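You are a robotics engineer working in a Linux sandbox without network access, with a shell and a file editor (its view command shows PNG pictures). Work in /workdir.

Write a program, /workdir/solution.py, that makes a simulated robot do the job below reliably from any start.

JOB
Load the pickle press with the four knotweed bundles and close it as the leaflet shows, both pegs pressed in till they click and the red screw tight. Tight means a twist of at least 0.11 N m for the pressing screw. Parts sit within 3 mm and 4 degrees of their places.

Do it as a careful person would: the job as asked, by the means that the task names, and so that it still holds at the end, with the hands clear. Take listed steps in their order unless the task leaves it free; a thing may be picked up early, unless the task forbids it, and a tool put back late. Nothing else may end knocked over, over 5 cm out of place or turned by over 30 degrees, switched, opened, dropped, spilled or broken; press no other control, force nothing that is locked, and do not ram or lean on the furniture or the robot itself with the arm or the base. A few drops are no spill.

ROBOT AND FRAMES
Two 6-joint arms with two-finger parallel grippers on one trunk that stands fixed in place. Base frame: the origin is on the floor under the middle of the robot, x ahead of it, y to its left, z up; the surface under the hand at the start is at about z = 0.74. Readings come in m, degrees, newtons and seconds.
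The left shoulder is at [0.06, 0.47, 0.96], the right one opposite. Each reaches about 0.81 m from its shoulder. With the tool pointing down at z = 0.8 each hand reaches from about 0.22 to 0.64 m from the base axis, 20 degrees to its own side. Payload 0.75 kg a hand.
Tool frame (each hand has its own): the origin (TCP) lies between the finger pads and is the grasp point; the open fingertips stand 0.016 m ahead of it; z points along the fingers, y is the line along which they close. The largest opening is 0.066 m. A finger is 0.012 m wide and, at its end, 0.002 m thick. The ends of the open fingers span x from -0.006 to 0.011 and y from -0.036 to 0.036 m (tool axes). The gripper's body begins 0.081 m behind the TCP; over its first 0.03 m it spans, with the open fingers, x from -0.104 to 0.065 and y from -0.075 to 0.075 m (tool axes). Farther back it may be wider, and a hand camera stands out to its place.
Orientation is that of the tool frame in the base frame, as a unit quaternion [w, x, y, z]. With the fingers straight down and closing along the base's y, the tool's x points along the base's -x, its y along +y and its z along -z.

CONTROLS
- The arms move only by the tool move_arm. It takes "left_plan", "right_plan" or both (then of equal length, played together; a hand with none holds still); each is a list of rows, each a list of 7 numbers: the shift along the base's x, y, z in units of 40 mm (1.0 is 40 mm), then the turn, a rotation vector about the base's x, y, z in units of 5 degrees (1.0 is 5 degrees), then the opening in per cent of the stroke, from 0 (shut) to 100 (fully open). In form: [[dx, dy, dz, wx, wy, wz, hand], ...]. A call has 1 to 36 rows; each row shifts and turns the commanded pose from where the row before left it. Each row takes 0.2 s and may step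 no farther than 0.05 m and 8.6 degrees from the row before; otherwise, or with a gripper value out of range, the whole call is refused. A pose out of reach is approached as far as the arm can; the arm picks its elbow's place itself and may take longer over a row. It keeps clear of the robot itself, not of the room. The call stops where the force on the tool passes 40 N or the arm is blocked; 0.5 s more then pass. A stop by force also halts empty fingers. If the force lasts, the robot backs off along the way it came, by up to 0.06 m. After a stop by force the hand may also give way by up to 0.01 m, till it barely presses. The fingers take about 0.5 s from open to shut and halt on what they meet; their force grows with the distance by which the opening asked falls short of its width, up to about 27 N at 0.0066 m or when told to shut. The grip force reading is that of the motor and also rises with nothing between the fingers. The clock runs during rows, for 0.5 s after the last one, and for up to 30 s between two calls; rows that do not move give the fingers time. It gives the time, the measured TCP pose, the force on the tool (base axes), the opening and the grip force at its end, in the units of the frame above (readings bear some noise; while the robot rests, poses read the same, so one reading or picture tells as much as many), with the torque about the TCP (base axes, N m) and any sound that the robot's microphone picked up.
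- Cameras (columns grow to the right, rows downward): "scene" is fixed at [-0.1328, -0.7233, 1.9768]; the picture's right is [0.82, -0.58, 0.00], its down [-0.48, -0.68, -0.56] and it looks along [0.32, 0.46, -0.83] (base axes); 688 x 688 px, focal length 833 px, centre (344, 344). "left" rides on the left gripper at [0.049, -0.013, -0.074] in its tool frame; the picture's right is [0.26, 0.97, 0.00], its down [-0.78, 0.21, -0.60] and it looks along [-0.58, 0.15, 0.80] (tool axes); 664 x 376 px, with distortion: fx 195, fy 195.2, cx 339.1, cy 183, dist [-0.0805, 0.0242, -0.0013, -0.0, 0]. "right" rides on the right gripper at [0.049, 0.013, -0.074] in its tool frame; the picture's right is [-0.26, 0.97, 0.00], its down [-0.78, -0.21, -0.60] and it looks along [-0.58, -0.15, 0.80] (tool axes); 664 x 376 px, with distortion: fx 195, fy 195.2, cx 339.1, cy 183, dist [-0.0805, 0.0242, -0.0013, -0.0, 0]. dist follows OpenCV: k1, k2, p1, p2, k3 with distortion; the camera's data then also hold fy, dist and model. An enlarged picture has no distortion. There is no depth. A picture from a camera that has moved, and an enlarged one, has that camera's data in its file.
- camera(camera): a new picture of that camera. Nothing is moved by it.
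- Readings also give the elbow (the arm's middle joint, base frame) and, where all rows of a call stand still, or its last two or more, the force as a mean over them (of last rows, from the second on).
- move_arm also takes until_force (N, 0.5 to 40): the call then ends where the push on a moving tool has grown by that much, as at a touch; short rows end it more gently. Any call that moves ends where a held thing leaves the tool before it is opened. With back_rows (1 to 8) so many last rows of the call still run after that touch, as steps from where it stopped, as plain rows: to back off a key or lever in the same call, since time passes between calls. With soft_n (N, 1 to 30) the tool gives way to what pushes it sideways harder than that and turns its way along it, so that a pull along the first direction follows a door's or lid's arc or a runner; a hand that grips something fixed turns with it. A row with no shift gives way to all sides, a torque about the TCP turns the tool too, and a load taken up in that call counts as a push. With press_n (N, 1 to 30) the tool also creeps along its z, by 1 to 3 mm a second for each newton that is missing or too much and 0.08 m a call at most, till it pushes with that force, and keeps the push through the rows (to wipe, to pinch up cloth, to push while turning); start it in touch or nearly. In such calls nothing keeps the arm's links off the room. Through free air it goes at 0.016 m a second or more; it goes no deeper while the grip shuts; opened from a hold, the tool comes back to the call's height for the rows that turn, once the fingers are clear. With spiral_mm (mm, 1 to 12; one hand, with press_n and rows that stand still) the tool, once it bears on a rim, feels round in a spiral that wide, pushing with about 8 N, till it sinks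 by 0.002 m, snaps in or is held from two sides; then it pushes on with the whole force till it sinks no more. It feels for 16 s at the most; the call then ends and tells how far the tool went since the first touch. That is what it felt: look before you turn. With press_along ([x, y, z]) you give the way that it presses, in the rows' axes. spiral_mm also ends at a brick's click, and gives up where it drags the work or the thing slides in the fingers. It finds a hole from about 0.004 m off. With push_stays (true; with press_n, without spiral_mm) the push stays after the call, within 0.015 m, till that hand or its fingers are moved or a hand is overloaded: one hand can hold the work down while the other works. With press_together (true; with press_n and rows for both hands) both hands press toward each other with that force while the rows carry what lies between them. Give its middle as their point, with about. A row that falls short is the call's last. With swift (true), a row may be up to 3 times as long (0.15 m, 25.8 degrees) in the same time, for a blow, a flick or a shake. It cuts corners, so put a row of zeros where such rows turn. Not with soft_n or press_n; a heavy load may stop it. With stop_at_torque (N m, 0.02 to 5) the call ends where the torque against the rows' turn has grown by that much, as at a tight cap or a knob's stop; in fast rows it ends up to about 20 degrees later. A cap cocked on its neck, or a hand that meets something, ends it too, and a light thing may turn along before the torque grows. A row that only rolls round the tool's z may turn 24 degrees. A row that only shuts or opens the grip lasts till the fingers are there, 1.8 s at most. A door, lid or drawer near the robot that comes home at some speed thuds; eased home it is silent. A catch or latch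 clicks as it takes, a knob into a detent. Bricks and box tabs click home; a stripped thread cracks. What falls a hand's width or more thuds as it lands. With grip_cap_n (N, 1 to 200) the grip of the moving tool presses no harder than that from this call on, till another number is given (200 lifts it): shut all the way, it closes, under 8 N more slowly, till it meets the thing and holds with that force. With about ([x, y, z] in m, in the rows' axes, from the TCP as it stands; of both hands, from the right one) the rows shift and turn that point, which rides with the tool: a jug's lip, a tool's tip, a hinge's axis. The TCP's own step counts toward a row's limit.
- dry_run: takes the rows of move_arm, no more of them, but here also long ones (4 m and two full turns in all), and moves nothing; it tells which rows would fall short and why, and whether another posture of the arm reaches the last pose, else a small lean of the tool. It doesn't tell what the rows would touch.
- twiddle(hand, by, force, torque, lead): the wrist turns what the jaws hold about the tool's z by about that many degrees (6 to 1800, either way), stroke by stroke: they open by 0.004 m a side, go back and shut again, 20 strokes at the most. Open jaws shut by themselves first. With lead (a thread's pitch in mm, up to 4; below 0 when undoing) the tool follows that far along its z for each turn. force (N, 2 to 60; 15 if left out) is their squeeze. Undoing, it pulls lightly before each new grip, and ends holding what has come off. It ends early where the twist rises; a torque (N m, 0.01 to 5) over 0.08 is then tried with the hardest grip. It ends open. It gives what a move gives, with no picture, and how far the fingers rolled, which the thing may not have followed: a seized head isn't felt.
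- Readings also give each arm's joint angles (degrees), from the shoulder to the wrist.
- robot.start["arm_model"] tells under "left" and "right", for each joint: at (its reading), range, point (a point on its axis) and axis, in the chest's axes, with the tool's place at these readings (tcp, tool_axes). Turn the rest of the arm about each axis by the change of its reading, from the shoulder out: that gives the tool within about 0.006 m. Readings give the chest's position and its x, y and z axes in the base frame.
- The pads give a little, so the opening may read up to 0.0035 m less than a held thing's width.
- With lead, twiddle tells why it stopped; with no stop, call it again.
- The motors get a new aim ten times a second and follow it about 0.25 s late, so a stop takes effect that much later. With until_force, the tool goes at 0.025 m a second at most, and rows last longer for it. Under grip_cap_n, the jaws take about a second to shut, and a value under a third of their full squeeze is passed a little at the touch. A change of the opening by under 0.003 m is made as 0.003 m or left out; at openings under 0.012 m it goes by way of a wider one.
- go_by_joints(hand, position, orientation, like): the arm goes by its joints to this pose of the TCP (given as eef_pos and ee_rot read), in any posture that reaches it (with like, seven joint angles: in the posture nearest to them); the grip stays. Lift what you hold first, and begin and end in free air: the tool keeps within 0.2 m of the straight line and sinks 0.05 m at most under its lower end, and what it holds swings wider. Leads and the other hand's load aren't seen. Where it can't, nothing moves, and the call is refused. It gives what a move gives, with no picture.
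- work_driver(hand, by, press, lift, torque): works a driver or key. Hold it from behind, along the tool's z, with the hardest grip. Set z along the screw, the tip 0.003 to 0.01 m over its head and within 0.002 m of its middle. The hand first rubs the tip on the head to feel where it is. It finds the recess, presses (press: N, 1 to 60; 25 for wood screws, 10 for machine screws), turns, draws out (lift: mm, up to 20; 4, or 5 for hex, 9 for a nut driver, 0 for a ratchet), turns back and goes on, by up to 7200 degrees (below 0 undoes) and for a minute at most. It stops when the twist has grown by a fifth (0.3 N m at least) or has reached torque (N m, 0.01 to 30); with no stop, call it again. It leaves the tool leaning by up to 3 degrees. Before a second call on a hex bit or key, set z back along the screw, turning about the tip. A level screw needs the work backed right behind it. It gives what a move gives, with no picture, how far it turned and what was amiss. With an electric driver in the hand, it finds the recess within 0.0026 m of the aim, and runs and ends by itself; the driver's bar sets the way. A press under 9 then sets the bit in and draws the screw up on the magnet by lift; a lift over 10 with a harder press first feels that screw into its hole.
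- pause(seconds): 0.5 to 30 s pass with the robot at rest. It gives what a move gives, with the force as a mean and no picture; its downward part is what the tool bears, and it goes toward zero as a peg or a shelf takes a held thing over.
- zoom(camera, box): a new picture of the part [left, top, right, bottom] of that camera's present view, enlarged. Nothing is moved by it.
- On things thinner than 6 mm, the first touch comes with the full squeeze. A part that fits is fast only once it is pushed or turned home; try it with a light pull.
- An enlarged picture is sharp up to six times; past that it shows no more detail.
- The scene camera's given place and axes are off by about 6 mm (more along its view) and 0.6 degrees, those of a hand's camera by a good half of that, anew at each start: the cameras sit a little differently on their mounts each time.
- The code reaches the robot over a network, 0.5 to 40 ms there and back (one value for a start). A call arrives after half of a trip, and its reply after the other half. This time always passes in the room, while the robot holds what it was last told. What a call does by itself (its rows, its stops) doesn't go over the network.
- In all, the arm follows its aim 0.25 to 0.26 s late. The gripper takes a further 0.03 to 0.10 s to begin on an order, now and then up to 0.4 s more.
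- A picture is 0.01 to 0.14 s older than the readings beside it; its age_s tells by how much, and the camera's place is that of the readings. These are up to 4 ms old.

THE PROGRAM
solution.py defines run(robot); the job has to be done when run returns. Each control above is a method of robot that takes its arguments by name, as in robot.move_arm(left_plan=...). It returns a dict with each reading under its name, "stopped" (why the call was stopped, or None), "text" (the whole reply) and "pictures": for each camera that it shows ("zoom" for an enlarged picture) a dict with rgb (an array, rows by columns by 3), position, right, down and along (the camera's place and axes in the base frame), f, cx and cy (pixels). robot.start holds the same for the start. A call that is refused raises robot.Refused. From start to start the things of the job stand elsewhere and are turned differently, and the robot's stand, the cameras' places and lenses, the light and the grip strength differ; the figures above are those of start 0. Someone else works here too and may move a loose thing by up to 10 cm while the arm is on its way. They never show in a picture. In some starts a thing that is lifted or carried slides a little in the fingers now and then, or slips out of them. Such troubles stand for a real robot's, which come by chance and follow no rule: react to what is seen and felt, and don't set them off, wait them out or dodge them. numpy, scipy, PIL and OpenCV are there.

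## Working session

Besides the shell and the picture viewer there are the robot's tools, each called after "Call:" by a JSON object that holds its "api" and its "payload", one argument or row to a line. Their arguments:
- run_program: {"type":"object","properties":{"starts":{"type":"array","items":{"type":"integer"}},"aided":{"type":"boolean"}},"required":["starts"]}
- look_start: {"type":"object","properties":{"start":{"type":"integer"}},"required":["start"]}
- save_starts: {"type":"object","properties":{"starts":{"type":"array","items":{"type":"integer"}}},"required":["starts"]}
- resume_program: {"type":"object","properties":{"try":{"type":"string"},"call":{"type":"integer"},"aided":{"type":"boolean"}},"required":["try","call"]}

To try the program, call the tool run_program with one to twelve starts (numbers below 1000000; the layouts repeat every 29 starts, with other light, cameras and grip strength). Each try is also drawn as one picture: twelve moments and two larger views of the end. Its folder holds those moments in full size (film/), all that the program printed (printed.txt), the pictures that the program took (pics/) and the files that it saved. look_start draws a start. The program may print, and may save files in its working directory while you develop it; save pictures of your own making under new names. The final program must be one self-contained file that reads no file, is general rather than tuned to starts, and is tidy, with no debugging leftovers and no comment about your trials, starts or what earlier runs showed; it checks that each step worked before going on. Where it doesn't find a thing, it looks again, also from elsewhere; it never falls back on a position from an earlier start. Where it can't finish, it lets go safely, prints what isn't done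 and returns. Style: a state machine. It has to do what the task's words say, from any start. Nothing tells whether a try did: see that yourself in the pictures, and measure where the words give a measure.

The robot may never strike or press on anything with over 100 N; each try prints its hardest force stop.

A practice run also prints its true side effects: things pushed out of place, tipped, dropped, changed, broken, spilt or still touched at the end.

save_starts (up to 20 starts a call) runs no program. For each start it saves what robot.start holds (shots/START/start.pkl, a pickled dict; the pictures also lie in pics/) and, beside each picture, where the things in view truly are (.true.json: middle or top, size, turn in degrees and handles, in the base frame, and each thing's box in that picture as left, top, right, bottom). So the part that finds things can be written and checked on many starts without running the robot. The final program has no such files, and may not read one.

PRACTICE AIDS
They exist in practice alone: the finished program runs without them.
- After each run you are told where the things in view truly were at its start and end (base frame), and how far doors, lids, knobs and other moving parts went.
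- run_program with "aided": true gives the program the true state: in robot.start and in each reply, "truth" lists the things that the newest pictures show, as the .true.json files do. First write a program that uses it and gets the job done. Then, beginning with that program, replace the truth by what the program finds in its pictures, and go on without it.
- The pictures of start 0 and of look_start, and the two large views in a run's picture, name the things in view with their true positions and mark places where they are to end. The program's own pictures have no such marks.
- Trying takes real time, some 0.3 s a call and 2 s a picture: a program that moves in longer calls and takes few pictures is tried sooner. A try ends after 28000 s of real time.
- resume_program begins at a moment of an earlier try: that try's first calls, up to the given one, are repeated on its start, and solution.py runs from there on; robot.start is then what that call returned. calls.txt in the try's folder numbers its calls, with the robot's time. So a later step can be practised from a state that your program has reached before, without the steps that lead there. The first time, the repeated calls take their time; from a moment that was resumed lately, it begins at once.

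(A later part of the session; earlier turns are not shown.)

```bash
cd /workdir; ls; wc -l src/*.py; cat src/i_job.py
```

```text
dev
pics
runs
shots
solution.py
src
start0
   143 src/a_geometry.py
   202 src/b_shapes.py
   267 src/c_vision.py
   220 src/d_arm.py
   241 src/e_map.py
   324 src/f_eyes.py
   340 src/g_planner.py
   442 src/h_skills.py
   655 src/i_job.py
  2834 total


# ---------------------------------------------------------------- the job

class Seat:
    """A place in the tub's frame (mm), with the poses in which a part may be brought there.

    entry: how far over the seat the part first meets the press
    drops, rolls, aside: from what heights, how far tipped about its y and how far off in x it is let go
    tipping: how much it matters there that the fingers close on the level
    pushed: whether the part has to be pushed home
    """

    def __init__(self, x, z, entry, yaws=(0, 180), drops=(0,), rolls=(0,), aside=0, tipping=0, pushed=False):
        self.at, self.entry, self.tipping, self.pushed = shift(x, 0, z), entry, tipping, pushed
        ways = list(product(rolls, drops, yaws))
        self.poses = np.array([shift(x + aside, 0, z + drop) @ spin(Y, roll) @ spin(UP, yaw)
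                               for roll, drop, yaw in ways])
        self.surcharges = np.array([0.15 * (drop - drops[0]) + 0.4 * abs(roll) for roll, drop, _ in ways])

    def goals(self, tub, lift=None):
        return Goals(tub.pose @ self.poses, lift or self.entry + 25, self.surcharges, self.tipping, self.pushed)


ALL_ROUND = range(0, 360, 15)
GRID_SEAT = Seat(0, 4, 62, drops=(3,))
BUNDLE_SEATS = ([Seat(60 * side, 21.7, 58, drops=(11,), rolls=(-6, 6, 0), aside=-2.7 * side) for side in (1, -1)]
                + [Seat(23 * side, 21.7, 58, drops=(18, 21), tipping=20) for side in (1, -1)])
PLATE_SEAT = Seat(0, 35.4, 31, drops=(3,))
RIM_SEAT = Seat(0, 60.5, 5.5)
PEG_SEATS = [Seat(x, 78, 15.8, ALL_ROUND, pushed=True) for x in (LUG, -LUG)]
SCREW_SEAT = Seat(0, 108.5, 17.6, ALL_ROUND)
WING_GRASPS = [Grasp((0, 0, 0.6), 7, 56, 66, yaw) for yaw in (90, -90)]
COVERS = (GRID, PLATE, LID)
THREAD_PITCH = 4 * MM
NEARLY_TIGHT, TIGHT = 0.17, 0.24  # N m; well over what is asked, since the readings hold the wrist's friction


class State(Enum):
    SURVEY = "find the parts"
    TUB = "stand the tub within easy reach"
    GRID = "put the grid into the tub"
    BUNDLES = "lay the four bundles on the grid"
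    PLATE = "put the plate on the bundles"
    LID = "put the lid on"
    PEGS = "press both pegs in till they click"
    SCREW = "put the screw into the lid"
    TIGHTEN = "tighten the screw"
    CLEAR = "take the hands away"
    DONE = "nothing"


LOADING = (State.GRID, State.BUNDLES, State.PLATE, State.LID)
RECKONING_ERRORS = (ArithmeticError, LookupError, ValueError, cv2.error)  # from a degenerate picture or pose


class PressJob(Worker):
    """Each state's handler does one piece of work and returns the next state, or raises a Setback.

    A part counts as fitted once it has the tub as its carrier.
    """

    PATIENCE = 16
    MOST_STEPS = 150
    MOST_STRAIGHTENINGS = 9

    def __init__(self, robot):
        self.tub, self.lid = Thing("tub", TUB), Thing("lid", LID)
        self.grid, self.plate, self.screw = Thing("grid", GRID), Thing("plate", PLATE), Thing("screw", SCREW)
        self.bundles = [Thing("bundle", BUNDLE) for _ in BUNDLE_SEATS]
        self.pegs = [Thing("peg", PEG) for _ in PEG_SEATS]
        super().__init__(robot, [
            Thing("leaflet", LEAFLET), Thing("press board", PRESS_BOARD), Thing("bundle board", BUNDLE_BOARD),
            self.tub, self.lid, self.grid, self.plate, self.screw, *self.bundles, *self.pegs])
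        self.calibrated, self.clicked, self.straightenings = set(), set(), 0
        self.site, self.pending, self.moved_aside = None, State.GRID, set()
        self.handlers = {
            State.SURVEY: self.survey, State.TUB: self.place_tub, State.GRID: self.fit_grid,
            State.BUNDLES: self.fit_bundle, State.PLATE: self.fit_plate, State.LID: self.fit_lid,
            State.PEGS: self.fit_peg, State.SCREW: self.fit_screw, State.TIGHTEN: self.tighten,
            State.CLEAR: self.clear}

    def run(self):
        state, setbacks = State.SURVEY, 0
        for _ in range(self.MOST_STEPS):
            if state is State.DONE or setbacks >= self.PATIENCE:
                break
            try:
                if setbacks:
                    self.recover()
                if state not in (State.SURVEY, State.CLEAR):
                    self.find()
                if self.tub_is_ill_placed(state):
                    self.pending, state = state, State.TUB
                state, setbacks = self.handlers[state](), 0
            except (Setback, self.robot.Refused, *RECKONING_ERRORS) as trouble:
                print(f"Trying to {state.value}: {trouble}")
                setbacks += 1
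                self.fumbles += not isinstance(trouble, Slide)
        if state is State.DONE:
            print("The press is loaded and closed, both pegs have clicked and the screw is tight.")
        else:
            self.give_up(self.pending if state is State.TUB else state)

    def tub_is_ill_placed(self, state):
        """Whether the tub has strayed from its site while it is loaded, or stands where the screw can't be turned."""
        if state in LOADING:
            distance, angle = gap(self.site, self.tub.pose)
            return distance > 0.025 or angle > 12
        return state in (State.SCREW, State.TIGHTEN) and np.isinf(self.turning_efforts(self.tub.pose[None], 0)[0])

    def recover(self):
        """Get clear after a setback, in which the tub may have been nudged."""
        if self.tub.known and self.tub.carrier is None:
            self.map.loosen(self.tub, spread((4, 4, 0), (0, 0, 2.5)))
        for hand in self.hands:
            if hand not in self.parked:
                self.map.loosen(hand, spread(2 * min(self.fumbles, 4), 0.3 * min(self.fumbles, 4)))
                with suppress(Setback):
                    self.retreat(hand)
                    if hand.load:
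                        self.uncover_tub(hand)
                    elif self.fumbles > 1:
                        self.park(hand)

    def uncover_tub(self, hand):
        """Take a load out from over the tub, where it is in the cameras' way, along the table to its hand's side."""
        offset = (hand.load.pose - (self.tub.pose if self.tub.known else self.tub.last_seen))[:3, 3]
        if hand.load is not self.tub and norm(offset[:2]) < 0.14:
            aside = np.sign(hand.arm.shoulder[1]) * self.station()[:3, 1]
            self.travel(hand, moved(hand.pose, 0.02 * UP + (0.16 - offset @ aside) * aside))

    def give_up(self, state):
        """Set down what is held, at a free place if one can be had, and take the hands away."""
        for hand in self.hands:
            for way in (self.put_aside, self.put_aside, self.put_aside, self.put_down_here, self.park, self.park):
                with suppress(Setback, self.robot.Refused, *RECKONING_ERRORS):
                    if bool(hand.load) != (way == self.park):
                        way(hand)
        states = list(State)
        print("Not done: " + "; ".join(left.value for left in states[states.index(state):-2]))

    # -- steps common to all parts

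    def loose(self, things):
        """Those things that are not fitted yet; if one of them is in a hand or in the tub, just that one."""
        things = [thing for thing in things if thing.carrier is not self.tub]
        return [thing for thing in things if thing.carrier or self.over_tub(thing)][:1] or things

    def over_tub(self, thing):
        return (abs(self.in_tub(thing)[:2, 3]) < [0.11, 0.054]).all()

    def in_tub(self, thing):
        return inverse(self.tub.pose) @ thing.pose

    def vacant(self, seats, things):
        return [seat for seat in seats
                if not any(thing.carrier is self.tub and gap(thing.local, seat.at)[0] < 12 * MM for thing in things)]

    def easiest(self, things, seat):
        """The thing that is most easily brought to a seat."""
        def cost(thing):
            planner = Planner(self.room(thing), self.hands, GRASPS[thing.shape])
            takes = planner.takes(thing)
            return min(planner.direct(takes, puts).cost, 12 + takes.min())

        if len(things) == 1:
            return things[0]
        puts = Planner(self.room(), self.hands, GRASPS[things[0].shape]).puts(seat.goals(self.tub))
        return min(things, key=cost)

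    def over(self, hand, goal, height):
        """The tool pose that holds the load some mm over a pose in the tub's frame."""
        return self.tub.pose @ raised(goal, height) @ inverse(hand.load.local)

    def post_watcher(self, hand, tool):
        """Bring the other hand to where it sees the tub, and the load with the tool at a pose. Returns that hand."""
        watcher, at = self.other(hand), tool @ hand.load.local
        obstacles = hand.obstacles(tool)
        middle = (at[:3, 3] + apply(self.tub.pose, RIM_SEAT.at[:3, 3]) / 2) / 1.5
        room = Room(self.room_for(watcher).obstacles + obstacles + hand.burden(tool))
        tools, costs = self.posts(watcher, middle, room)
        if len(tools) == 0:
            return None
        rays = unit(at[:3, 3] - (tools @ watcher.mount)[:, :3, 3])
        merits = (self.eyes.shares(watcher, tools, hand.load, at, obstacles)
                  + 1.5 * self.eyes.shares(watcher, tools, self.tub, self.tub.pose)
                  + np.minimum(norm(np.cross(rays, unit(at[:3, 3] - (tool @ hand.mount)[:3, 3]))), 0.85)
                  + 0.4 * np.minimum(abs(rays @ tool[:3, 1]), 0.5))
        self.travel(watcher, tools[(merits - costs + self.whims(len(costs))).argmax()])
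        self.look(watcher, self.tub)
        return watcher

    def see_tub(self, camera):
        """Bring a camera into step with the tub, by its rim and by the grid while that is in sight."""
        bare = self.grid.carrier is self.tub and sum(bundle.carrier is self.tub for bundle in self.bundles) < 2
        return any([self.eyes.observe(camera, self.tub), bare and self.eyes.observe(camera, self.grid, firm=True)])

    def sight(self, hand, watcher=None, hole=None):
        """Measure the load against the tub, or against a hole in it, with both hands' cameras."""
        def sees_tub(camera):
            if hole is not None:
                return self.eyes.pinpoint(camera, self.tub, apply(self.tub.pose, hole))
            return thing is self.lid or self.see_tub(camera)

        thing = hand.load
        load_seen, tub_seen = [self.see_load(hand, hand)], []
        if watcher:
            tub_seen.append(sees_tub(watcher))
            load_seen.append(self.see_load(watcher, hand))
        tub_seen.append(sees_tub(hand))
        if not any(load_seen) or thing.shape in COVERS and not (load_seen[-1] or self.fumbles > 2):
            raise Setback(f"the {thing.name} is not to be made out in the fingers")
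        if not any(tub_seen) and not (thing.shape in COVERS and self.fumbles > 0):
            raise Setback("the tub is not to be seen")

    def can_go_on(self, hand, goal, height):
        """Whether a load, as it now lies in the fingers, can still be put at a pose in the tub's frame from here."""
        tools = np.array([self.over(hand, goal, height + mm) for mm in (0, 14)])
        return (gap(tools[0], hand.pose)[1] < 15 and self.clearances(hand, tools).min() > 0
                and self.onward(hand, Goals(self.tub.pose @ goal[None], height + 14)).cost < 8)

    def hover(self, hand, watcher, goal, height, tolerance, hole=None):
        """Hold the load lined up (within a tolerance, mm) some mm over a pose in the tub's frame."""
        thing = hand.load
        marks = thing.shape.bounds if hole is None else np.array([thing.shape.points[:, 2].min() * UP, 0 * UP])
        for attempt in range(7):
            level = height + (0 if attempt else 9)
            target = self.over(hand, goal, level)
            self.settle(hand, self.over(hand, goal, level + 14), target, tries=min(2 + attempt, 4))
            self.sight(hand, watcher, hole)
            distance, angle = gap(inverse(hand.grasp.tool), thing.local)
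            if (distance > 5 * MM or angle > 7) and not self.can_go_on(hand, goal, level):
                raise Slide(f"the {thing.name} has slid in the fingers")
            misses = (apply(self.in_tub(thing), marks) - apply(goal, marks)) / MM - level * UP
            if (attempt or tolerance > 2) and abs(misses * [1, 1, 0.3]).max() < tolerance * (0.85 + 0.15 * attempt):
                return
        raise Setback(f"the {thing.name} could not be lined up")

    def bring(self, thing, seat, margin, tolerance, hole=None):
        """Fetch a thing and hold it a margin (mm) short of entering at its seat.

        Returns the hand, the watching hand if there is one, and the pose aimed at in the tub's frame.
        """
        plan = self.fetch(thing, seat.goals(self.tub))
        hand, goal = plan.hand, seat.poses[plan.choice]
        height = seat.entry + margin - (goal[2, 3] - seat.at[2, 3]) / MM
        watcher = self.post_watcher(hand, self.over(hand, goal, height))
        if not watcher:
            self.park(self.other(hand))
        if thing.shape not in COVERS or not watcher:
            self.face(hand, self.tub, self.over(hand, goal, height + 20))
            self.look(hand, self.tub)
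        self.travel(hand, self.over(hand, goal, height + 25))
        self.map.loosen(thing, spread((1.5, 0.1, 1.5), (0.3, 2, 0.3), hand.pose))
        self.hover(hand, watcher, goal, height, tolerance, hole)
        return hand, watcher, goal

    def enter_tub(self, hand, goal, heights, give=5.5):
        """Lower the load into the tub through some heights over its goal; the hand may trail by give (all mm)."""
        if self.lower(hand, self.over(hand, goal, 0), heights, give) > heights[-1] + give:
            self.line(hand, raised(hand.pose, 15))
            raise Setback(f"the {hand.load.name} caught on the tub")

    def sits(self, thing, cameras, seat, within):
        """Look at a part at its seat, and count it as fitted if it is within (mm, degrees) of it. Tells which."""
        local = self.in_tub(thing)
        flat = moved(spin(UP, yaw_of(local)), np.r_[local[:2, 3], seat.at[2, 3]])
        self.map.enter(thing, self.tub.pose @ flat, spread((1.5, 1.5, 0.5), (0.7, 0.7, 1.5)), self.tub, self.tub)
        self.map.loosen(self.tub, spread((1, 1, 0), (0, 0, 0.6)))
        seen = any([self.see_tub(camera) and self.eyes.observe(camera, thing) for camera in cameras if camera])
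        distance, angle = min((gap(thing.local, seat.at @ spin(UP, yaw)) for yaw in (0, 180)), key=lambda off: off[1])
        if not (seen and distance < within[0] * MM and angle < within[1]):
            self.map.enter(thing, thing.pose, spread(1, 1), beside=thing)
        return thing.carrier is self.tub

    def review(self, thing, hand, watcher, seat, within):
        """Make sure that a part that was just let go sits in its place."""
< truncated lines 298-386 >
...ites[best])
            return State.TUB
        if tub.carrier is not None or extra[0] >= bearable:
            free = 1 + np.flatnonzero(~in_the_way[:, 1:].any(0))
            sites = np.vstack([sites[free], sites[free] @ spin(UP, 180)])
            plan = self.fetch(tub, Goals(sites, surcharges=np.tile(extra[free], 2)))
            self.set_down(plan.hand, sites[plan.choice])
            self.face(plan.hand, tub, plan.hand.pose)
            self.look(plan.hand, tub)
        self.site = tub.pose
        return self.pending

    def move_aside(self, thing, site):
        """Take a thing away from the tub's site to where it will be handy."""
        stages = self.stages(thing)
        gaps = Room([(TUB, site)]).leeway(apply(stages, thing.shape.skin))
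        if not (gaps > 0.035).any():
            self.moved_aside.add(thing)
            raise Setback(f"there is no other place for the {thing.name}")
        stages, gaps = stages[gaps > 0.035], gaps[gaps > 0.035]
        plan = self.fetch(thing, Goals(stages, surcharges=20 * abs(gaps - 0.08)))
        self.set_down(plan.hand, stages[plan.choice])
        self.moved_aside.add(thing)

    def fit_grid(self):
        self.fit_flat(self.grid, GRID_SEAT)
        return State.BUNDLES

    def fit_bundle(self):
        seats, bundles = self.vacant(BUNDLE_SEATS, self.bundles), self.loose(self.bundles)
        if not seats:
            settled = self.straightenings > self.MOST_STRAIGHTENINGS or self.bundles_lie_right()
            return State.PLATE if settled else State.BUNDLES
        bundle = self.easiest(bundles, seats[0])
        if bundle.carrier is None and self.over_tub(bundle):
            hand = self.inspect(self.tub, [bundle, bundle])
            self.map.loosen(bundle, spread((2, 2, 1), 2))
            self.look(hand, bundle)
            seat = min(seats, key=lambda seat: gap(seat.at, self.in_tub(bundle))[0])
            local = self.in_tub(bundle)
            if abs((local - seat.at)[:3, 3]).max() < 12 * MM and abs(local[1, 1]) > np.cos(np.radians(15)):
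                if not self.sits(bundle, [hand], seat, self.bundle_tolerance()):
                    self.straighten(bundle, seat)
                return State.BUNDLES
        hand, watcher, goal = self.bring(bundle, seats[0], 7, 2.5)
        self.enter_tub(hand, goal, (38, 22, 8))
        self.lay_bundle(hand, watcher, goal, seats[0])
        return State.BUNDLES

    def lay_bundle(self, hand, watcher, goal, seat):
        """Let a bundle go over its bay, allowing for how the lower fingertip shoves it aside as it falls past."""
        bundle, half = hand.load, hand.grasp.freed / 2
        self.sight(hand, watcher)
        tips = apply(inverse(self.tub.pose) @ hand.pose, np.array([[0, -half, 16 * MM], [0, half, 16 * MM]]))
        beside = tips[tips[:, 2].argmin(), 0] - self.in_tub(bundle)[0, 3]
        tipped = np.ptp(tips[:, 2]) > 0.7 * half
        allowance = np.sign(beside) * np.clip(14.7 * MM - abs(beside), 1.7 * MM * tipped, 3.4 * MM)
        self.lay(hand, watcher, moved(goal, (seat.at[0, 3] + allowance - goal[0, 3]) * X))
        self.review(bundle, hand, watcher, seat, self.bundle_tolerance())

    def bundle_tolerance(self):
        """How far (mm, degrees) a bundle may seem to lie off: less while it is easy to get at and little was tried."""
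        hemmed_in = sum(self.over_tub(bundle) for bundle in self.bundles) > 2
        return np.add((1.7, 2.1), 0.35 * hemmed_in + 0.07 * self.straightenings)

    def bundles_lie_right(self):
        """Look over all four bundles. Those that are off their places count as loose again."""
        hand = self.inspect(self.tub, self.bundles)
        seats = [min(BUNDLE_SEATS, key=lambda seat: gap(seat.at, bundle.local)[0]) for bundle in self.bundles]
        within = self.bundle_tolerance() + 0.2
        self.straightenings += 0.5
        return all([self.sits(bundle, [hand], seat, within) for bundle, seat in zip(self.bundles, seats)])

    def straighten(self, bundle, seat):
        """Set right a bundle that lies in its bay but off its place, or else take out its neighbour first."""
        self.straightenings += 1
        if self.straightenings > self.MOST_STRAIGHTENINGS:
            print("Not done: a bundle lies in its bay, but could not be brought quite to its place.")
            self.map.enter(bundle, bundle.pose, spread(0, 0), beside=bundle, carrier=self.tub)
            return
        planner, goals = Planner(self.room(bundle), self.hands, BAY_GRASPS), seat.goals(self.tub, 30)
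        plan = planner.direct(3 * planner.takes(bundle), planner.puts(goals))
        if np.isinf(plan.cost):
            self.take_out_neighbour(bundle)
            return
        hand = plan.hand
        self.take(plan, bundle, 12)
        revised = self.onward(hand, goals)
        goal = seat.poses[(revised if np.isfinite(revised.cost) else plan).choice]
        self.lay_bundle(hand, self.post_watcher(hand, hand.pose), goal, seat)

    def take_out_neighbour(self, bundle):
        """Put aside a bundle that lies next to another in the tub, to make room for the fingers."""
        for other in self.bundles:
            if other is not bundle and self.over_tub(other) and gap(other.pose, bundle.pose)[0] < 55 * MM:
                plan = Planner(self.room(other), self.hands, BAY_GRASPS).handiest(other)
                if np.isfinite(plan.cost):
                    self.take(plan, other, 70)
                    return self.put_aside(plan.hand)
        raise Setback("no hand can straighten the bundle")

    def fit_plate(self):
        self.fit_flat(self.plate, PLATE_SEAT)
        return State.LID

    def lid_is_down(self):
        """Whether all of the lid's lip has sunk into the tub."""
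        local = self.in_tub(self.lid)
        highest = apply(local, block(79, 49, (0, 0)))[:, 2].max()
        return highest < RIM_SEAT.at[2, 3] + 2.7 * MM and angle_between(local[:3, 2], UP) < 1.6

    def fit_lid(self):
        tub, lid = self.tub, self.lid
        hand, watcher, goal = self.bring(lid, RIM_SEAT, 10, 1.3)
        self.line(hand, self.over(hand, goal, 5))
        hand.arm.feel(-hand.local[2, :3], 8, 4)
        self.check(hand)
        for _ in range(2):
            self.map.loosen(lid, spread(0.5, 1))
            self.sight(hand, watcher)
            if self.lid_is_down():
                break
        else:
            self.map.loosen(tub, spread((7, 7, 0), (0, 0, 3)))
            self.line(hand, raised(hand.pose, 30))
            raise Setback("the lid did not sink into the tub")
        self.let_go(hand)
        self.map.loosen(lid, spread(1, 0.7))
        seen = [self.eyes.observe(camera, lid) for camera in (watcher, hand) if camera]
        if not (any(seen) and self.lid_is_down()):
            raise Setback("the lid does not sit in its place")
        level = moved(spin(UP, yaw_of(lid.pose @ inverse(goal))), np.r_[lid.pose[:2, 3], tub.pose[2, 3]])
        self.map.enter(tub, level, spread((1, 1, 1.5), 0.7), beside=lid)
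        tub.shape = LIDDED_TUB
        self.things.remove(lid)
        return State.PEGS

    def plug(self, thing, seat):
        """Bring a peg or the screw to its hole and put its tip in. Returns what bring does."""
        hole = seat.at[:3, 3] + (seat.entry * MM + thing.shape.points[:, 2].min()) * UP
        hand, watcher, goal = self.bring(thing, seat, 5, 0.9, hole)
        for _ in range(3):
            heights = seat.entry - np.array([0, 3, 6, 9])
            if self.lower(hand, self.over(hand, goal, 0), heights) < seat.entry - 3.5:
                return hand, watcher, goal
            self.hover(hand, watcher, goal, seat.entry + 5, 0.9, hole)
        raise Setback(f"the {thing.name} did not find its hole")

    def push_till_click(self, hand, target):
        """Push straight down over a tool pose, harder and harder and with a wiggle. Tells whether a click was heard."""
        arm = hand.arm
        arm.heard = ""
        for force in range(6, 28, 3):
            forces = 3.5 * (force > 10) * np.array([X, Y, -X, -Y, 0 * X]) - force * UP
            there = moved(target, (hand.pose[2, 3] - target[2, 3]) * UP)
            pushed = arm.push(hand.as_read(there), forces @ hand.local[:3, :3])
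            clicked = "snap" in arm.heard or "click" in arm.heard
            if clicked or not pushed or hand.pose[2, 3] < target[2, 3] - 9 * MM:
                break
        arm.resync()
        self.check(hand)
        return clicked

    def make_sure_it_is_in(self, hand, watcher, seat):
        """Keep hold of a peg or the screw, and lift it off, unless it is seen to stand in its hole."""
        thing = hand.load
        self.map.loosen(thing, spread((2, 0.2, 2), (1, 8, 1), hand.pose))
        self.map.loosen(self.tub, spread((2, 2, 0), (0, 0, 1.5)))
        with suppress(Setback):
            self.sight(hand, watcher)
            local = self.in_tub(thing)
            if angle_between(local[:3, 2], UP) < 12 and local[2, 3] < seat.at[2, 3] + (seat.entry - 4) * MM:
                return
        self.line(hand, raised(hand.pose, 25))
        raise Setback(f"the {thing.name} did not go into its hole")

    def stand_in_hole(self, thing, seat, hand, watcher):
        """Let go of a peg or the screw in its hole, and see that it stands there."""
        self.let_go(hand)
        local = self.in_tub(thing)
        upright = moved(spin(UP, yaw_of(local)), np.r_[seat.at[:2, 3], local[2, 3]])
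        self.map.enter(thing, self.tub.pose @ upright, spread((0.7, 0.7, 2.5), 2.5), beside=self.tub, carrier=self.tub)
        self.map.loosen(self.tub, spread((3, 3, 0), (0, 0, 2)))
        seen = [self.eyes.observe(camera, self.tub) and self.eyes.observe(camera, thing)
                for camera in (watcher, hand) if camera]
        return any(seen) and gap(thing.local, seat.at)[0] < 12 * MM

    def press_peg(self, peg):
        """Press a peg that stands in its hole home with the fingertips."""
        hand, tips = self.touch(peg, self.tub, fingertip_grasps(PEG, range(-24, 25, 12), np.eye(4)))
        clicked = self.push_till_click(hand, raised(tips, -5))
        depth = tips[2, 3] - hand.pose[2, 3]
        self.line(hand, raised(hand.pose, 45))
        peg.local = moved(peg.local, -depth * UP)
        self.map.loosen(peg, spread((0.5, 0.5, 2), 1))
        self.map.loosen(self.tub, spread((3, 3, 0), (0, 0, 2)))
        self.look(hand, self.tub)
        if not clicked and not (self.eyes.observe(hand, peg) and peg.local[2, 3] < PEG_SEATS[0].at[2, 3] + 2 * MM):
            raise Setback("the peg did not click")
        self.clicked.add(peg)

    def fit_peg(self):
        standing = [peg for peg in self.pegs if peg.carrier is self.tub and peg not in self.clicked]
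        seats = self.vacant(PEG_SEATS, self.pegs)
        if standing:
            self.press_peg(standing[0])
        elif seats:
            peg = self.easiest(self.loose(self.pegs), seats[0])
            hand, watcher, goal = self.plug(peg, seats[0])
            if self.push_till_click(hand, self.over(hand, goal, 0)):
                self.clicked.add(peg)
            else:
                self.make_sure_it_is_in(hand, watcher, seats[0])
            if not self.stand_in_hole(peg, seats[0], hand, watcher) and peg not in self.clicked:
                self.map.forget(peg)
                raise Setback("the peg does not stand in its hole")
        return State.PEGS if standing or seats else State.SCREW

    def fit_screw(self):
        hand, watcher, goal = self.plug(self.screw, SCREW_SEAT)
        if self.lower(hand, self.over(hand, goal, 0), (5, 2, -1, -4, -7), (6, 5, 4, 4, 4)) > 5:
            raise Setback("the screw stuck in its hole")
        hand.arm.resync()
        if not self.stand_in_hole(self.screw, SCREW_SEAT, hand, watcher):
            self.map.forget(self.screw)
            raise Setback("the screw does not stand in its hole")
        return State.TIGHTEN

    def screw_axis(self):
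        return self.tub.pose @ moved(spin(UP, yaw_of(self.screw.local)), self.screw.local[2, 3] * UP)

    def tighten(self):
        """Turn the screw by its wings, half a turn at a time, till it holds against the twist."""
        tub, screw = self.tub, self.screw
        options = [(strain(hand, self.screw_axis() @ grasp.tool, 50), hand, grasp.tool) for hand in self.hands
                   for grasp in WING_GRASPS
                   if -166 < hand.arm.postures(hand.as_read(self.screw_axis() @ grasp.tool))[5] < 16]
        if not options:
            raise Setback("no hand reaches the screw from above")
        _, hand, wings = min(options, key=lambda option: option[0])
        arm = hand.arm
        self.park(self.other(hand))
        self.retreat(hand)
        arm.grip(Arm.OPEN)
        self.face(hand, tub, raised(self.screw_axis() @ wings, 50))
        self.look(hand, tub)
        self.travel(hand, raised(self.screw_axis() @ wings, 42))
        self.look(hand, tub)
        self.map.loosen(screw, spread((0.3, 0.3, 1), (0.5, 0.5, 3)))
        if not self.eyes.observe(hand, screw):
            raise Setback("the screw is not to be made out")
        self.settle(hand, raised(self.screw_axis() @ wings, 36), raised(self.screw_axis() @ wings, 21))
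        push = 2 * MM
        for _ in range(14):
            self.line(hand, self.screw_axis() @ wings)
            if abs(arm.grip(0) - 55.5 * MM) > 3 * MM:
                arm.grip(Arm.OPEN)
                raise Setback("the fingers did not close on the screw's wings")
            start, before = arm.posture[5], tub.pose
            held = inverse(hand.pose) @ screw.pose
            degrees = min(180, 140 - start)
            tight = (arm.twist(arm.commanded @ shift(x=2.6), degrees, THREAD_PITCH * degrees / 360 + push, NEARLY_TIGHT)
                     and arm.snug(arm.commanded @ shift(x=2.6), push, TIGHT))
            at = hand.pose @ held
            arm.grip(Arm.OPEN)
            arm.resync()
            self.map.loosen(tub, spread((2, 2, 0), (0, 0, 5)))
            self.look(hand, tub)
            along = (yaw_of(before) - yaw_of(tub.pose) + 180) % 360 - 180
            sunk = THREAD_PITCH * (arm.posture[5] - start - along) / 360
            screw.local = moved(spin(UP, yaw_of(inverse(tub.pose) @ at)), (screw.local[2, 3] - sunk) * UP)
            self.map.loosen(screw, spread((0.3, 0.3, 1), (0.5, 0.5, 2)))
            self.eyes.observe(hand, screw)
            if tight and screw.local[2, 3] < SCREW_SEAT.at[2, 3] - 7 * MM:
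                self.line(hand, raised(hand.pose, 45))
                return State.CLEAR
            push = min(push + 4 * MM * (along > 5), 10 * MM)
            wings = wings if arm.posture[5] < 16 else spin(UP, 180) @ wings
            self.check(hand, arm.follow([arm.postures(hand.as_read(raised(self.screw_axis() @ wings, 3)))]))
        raise Setback("the screw does not get tight")

    def clear(self):
        for hand in self.hands:
            self.park(hand)
        return State.DONE


def run(robot):
    PressJob(robot).run()
```

```bash
cd /workdir; sed -n 296,390p src/i_job.py
```

```text
        self.let_go(hand)

    def fit_flat(self, thing, seat):
        """Put the grid or the plate into the tub."""
        hand, watcher, goal = self.bring(thing, seat, 11, 1.1)
        self.enter_tub(hand, goal, seat.entry - np.array([3, 9, 17]), 2.9)
        self.see_load(hand, hand)
        if angle_between(self.in_tub(thing)[:3, 2], UP) > 5:
            raise Setback(f"the {thing.name} is askew")
        self.enter_tub(hand, goal, [height for height in (32, 18, 6) if height < seat.entry - 17])
        self.sight(hand, watcher)
        self.lay(hand, watcher, goal)
        self.review(thing, hand, watcher, seat, (4.5, 3.5))

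    # -- states

    def survey(self):
        for hand in self.hands:
            if hand not in self.calibrated:
                if not hand.calibrate() and self.fumbles < 4:
                    self.line(hand, moved(hand.pose, 0.025 * X))
                    raise Setback(f"the {hand.name} camera could not make out its fingers")
                self.calibrated.add(hand)
        self.find()
        return State.TUB

    def turning_efforts(self, sites, spare):
        """How awkward it would be to turn the screw with the tub at each of some sites, or a spare bit (m) farther."""
        wings = sites[:, None] @ [SCREW_SEAT.at @ spin(UP, yaw) @ WING_GRASPS[0].tool for yaw in (0, 120, 240)]
        return np.min([strain(hand, moved(wings, spare * unit((wings[..., :3, 3] - hand.arm.shoulder) * [1, 1, 0])), 50)
                       for hand in self.hands], (0, 2))

    def efforts(self, sites):
        """How awkward the rest of the job would be with the tub at each of some sites."""
        home = pose(at=TABLE * UP)
        bundles = [bundle for bundle in self.bundles if bundle.carrier is not self.tub]
        steps = [(self.grid, GRID_SEAT), *zip(bundles, self.vacant(BUNDLE_SEATS, self.bundles)),
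                 (self.plate, PLATE_SEAT), (self.lid, RIM_SEAT), *zip(self.pegs, PEG_SEATS), (self.screw, SCREW_SEAT)]
        steps = [(thing, seat) for thing, seat in steps if thing.carrier is not self.tub and thing in self.things]
        total = np.minimum(2 * self.turning_efforts(sites, 0.015), 200)
        for thing, seat in steps:
            press = Room([(TUB, home)] + [(GRID, home @ GRID_SEAT.at)] * (thing.shape is BUNDLE))
            planner = Planner(press, self.hands, GRASPS[thing.shape])
            takes = np.minimum(Planner(self.room(thing), self.hands, planner.grasps).takes(thing), 8)
            goals = seat.poses[::2] if thing.shape.period == 360 else seat.poses[-2:]
            fits = np.array([planner.misfits[g] + planner.place_cost(home @ goals[0], g) if np.isfinite(misfit)
                             else np.inf for g, misfit in enumerate(planner.misfits)])
            usable = np.isfinite(fits)
            tools = sites[:, None, None] @ goals[:, None] @ planner.tools[usable]
            costs = [strain(hand, tools, seat.entry + 25) + (fits + take)[usable]
                     for hand, take in zip(self.hands, takes)]
            total += np.minimum(np.min(costs, (0, 2, 3)), 30)
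        return total

    def place_tub(self):
        """Choose the tub's site. Things that lie there are moved aside first, one at a time."""
        tub = self.tub
        movable = [thing for thing in self.things if thing.shape in GRASPS and thing.carrier is None
                   and thing is not tub and thing not in self.moved_aside]
        sites = self.stages(tub, range(-104, 81, 26), range(-90, 91, 30), 18, movable)
        sites = np.vstack([tub.pose[None], sites[:len(sites) // 2]])
        footprints = apply(sites, TUB.skin)
        gaps = np.array([Room([(thing.shape, thing.pose)]).leeway(footprints) for thing in movable]
                        + [self.room(tub, *movable).leeway(footprints)])
        in_the_way = gaps[:-1] < ELBOW_ROOM
        in_the_way[:, 0] = False
        efforts = self.efforts(sites) + 10 * np.exp(-gaps[-1] / (25 * MM))
        efforts += np.where(in_the_way, 8, 7 * np.exp(-gaps[:-1] / (25 * MM))).sum(0)
        best, extra = efforts.argmin(), efforts - efforts.min()
        bearable = 6 + 3 * self.fumbles ** 2 + 8 * (self.grid.carrier is tub)
        if tub.carrier is None and extra[0] >= bearable and in_the_way[:, best].any():
            self.move_aside(movable[in_the_way[:, best].argmax()], sites[best])
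            return State.TUB
        if tub.carrier is not None or extra[0] >= bearable:
            free = 1 + np.flatnonzero(~in_the_way[:, 1:].any(0))
            sites = np.vstack([sites[free], sites[free] @ spin(UP, 180)])
            plan = self.fetch(tub, Goals(sites, surcharges=np.tile(extra[free], 2)))
            self.set_down(plan.hand, sites[plan.choice])
            self.face(plan.hand, tub, plan.hand.pose)
            self.look(plan.hand, tub)
        self.site = tub.pose
        return self.pending

    def move_aside(self, thing, site):
        """Take a thing away from the tub's site to where it will be handy."""
        stages = self.stages(thing)
        gaps = Room([(TUB, site)]).leeway(apply(stages, thing.shape.skin))
        if not (gaps > 0.035).any():
            self.moved_aside.add(thing)
            raise Setback(f"there is no other place for the {thing.name}")
        stages, gaps = stages[gaps > 0.035], gaps[gaps > 0.035]
        plan = self.fetch(thing, Goals(stages, surcharges=20 * abs(gaps - 0.08)))
        self.set_down(plan.hand, stages[plan.choice])
        self.moved_aside.add(thing)
```

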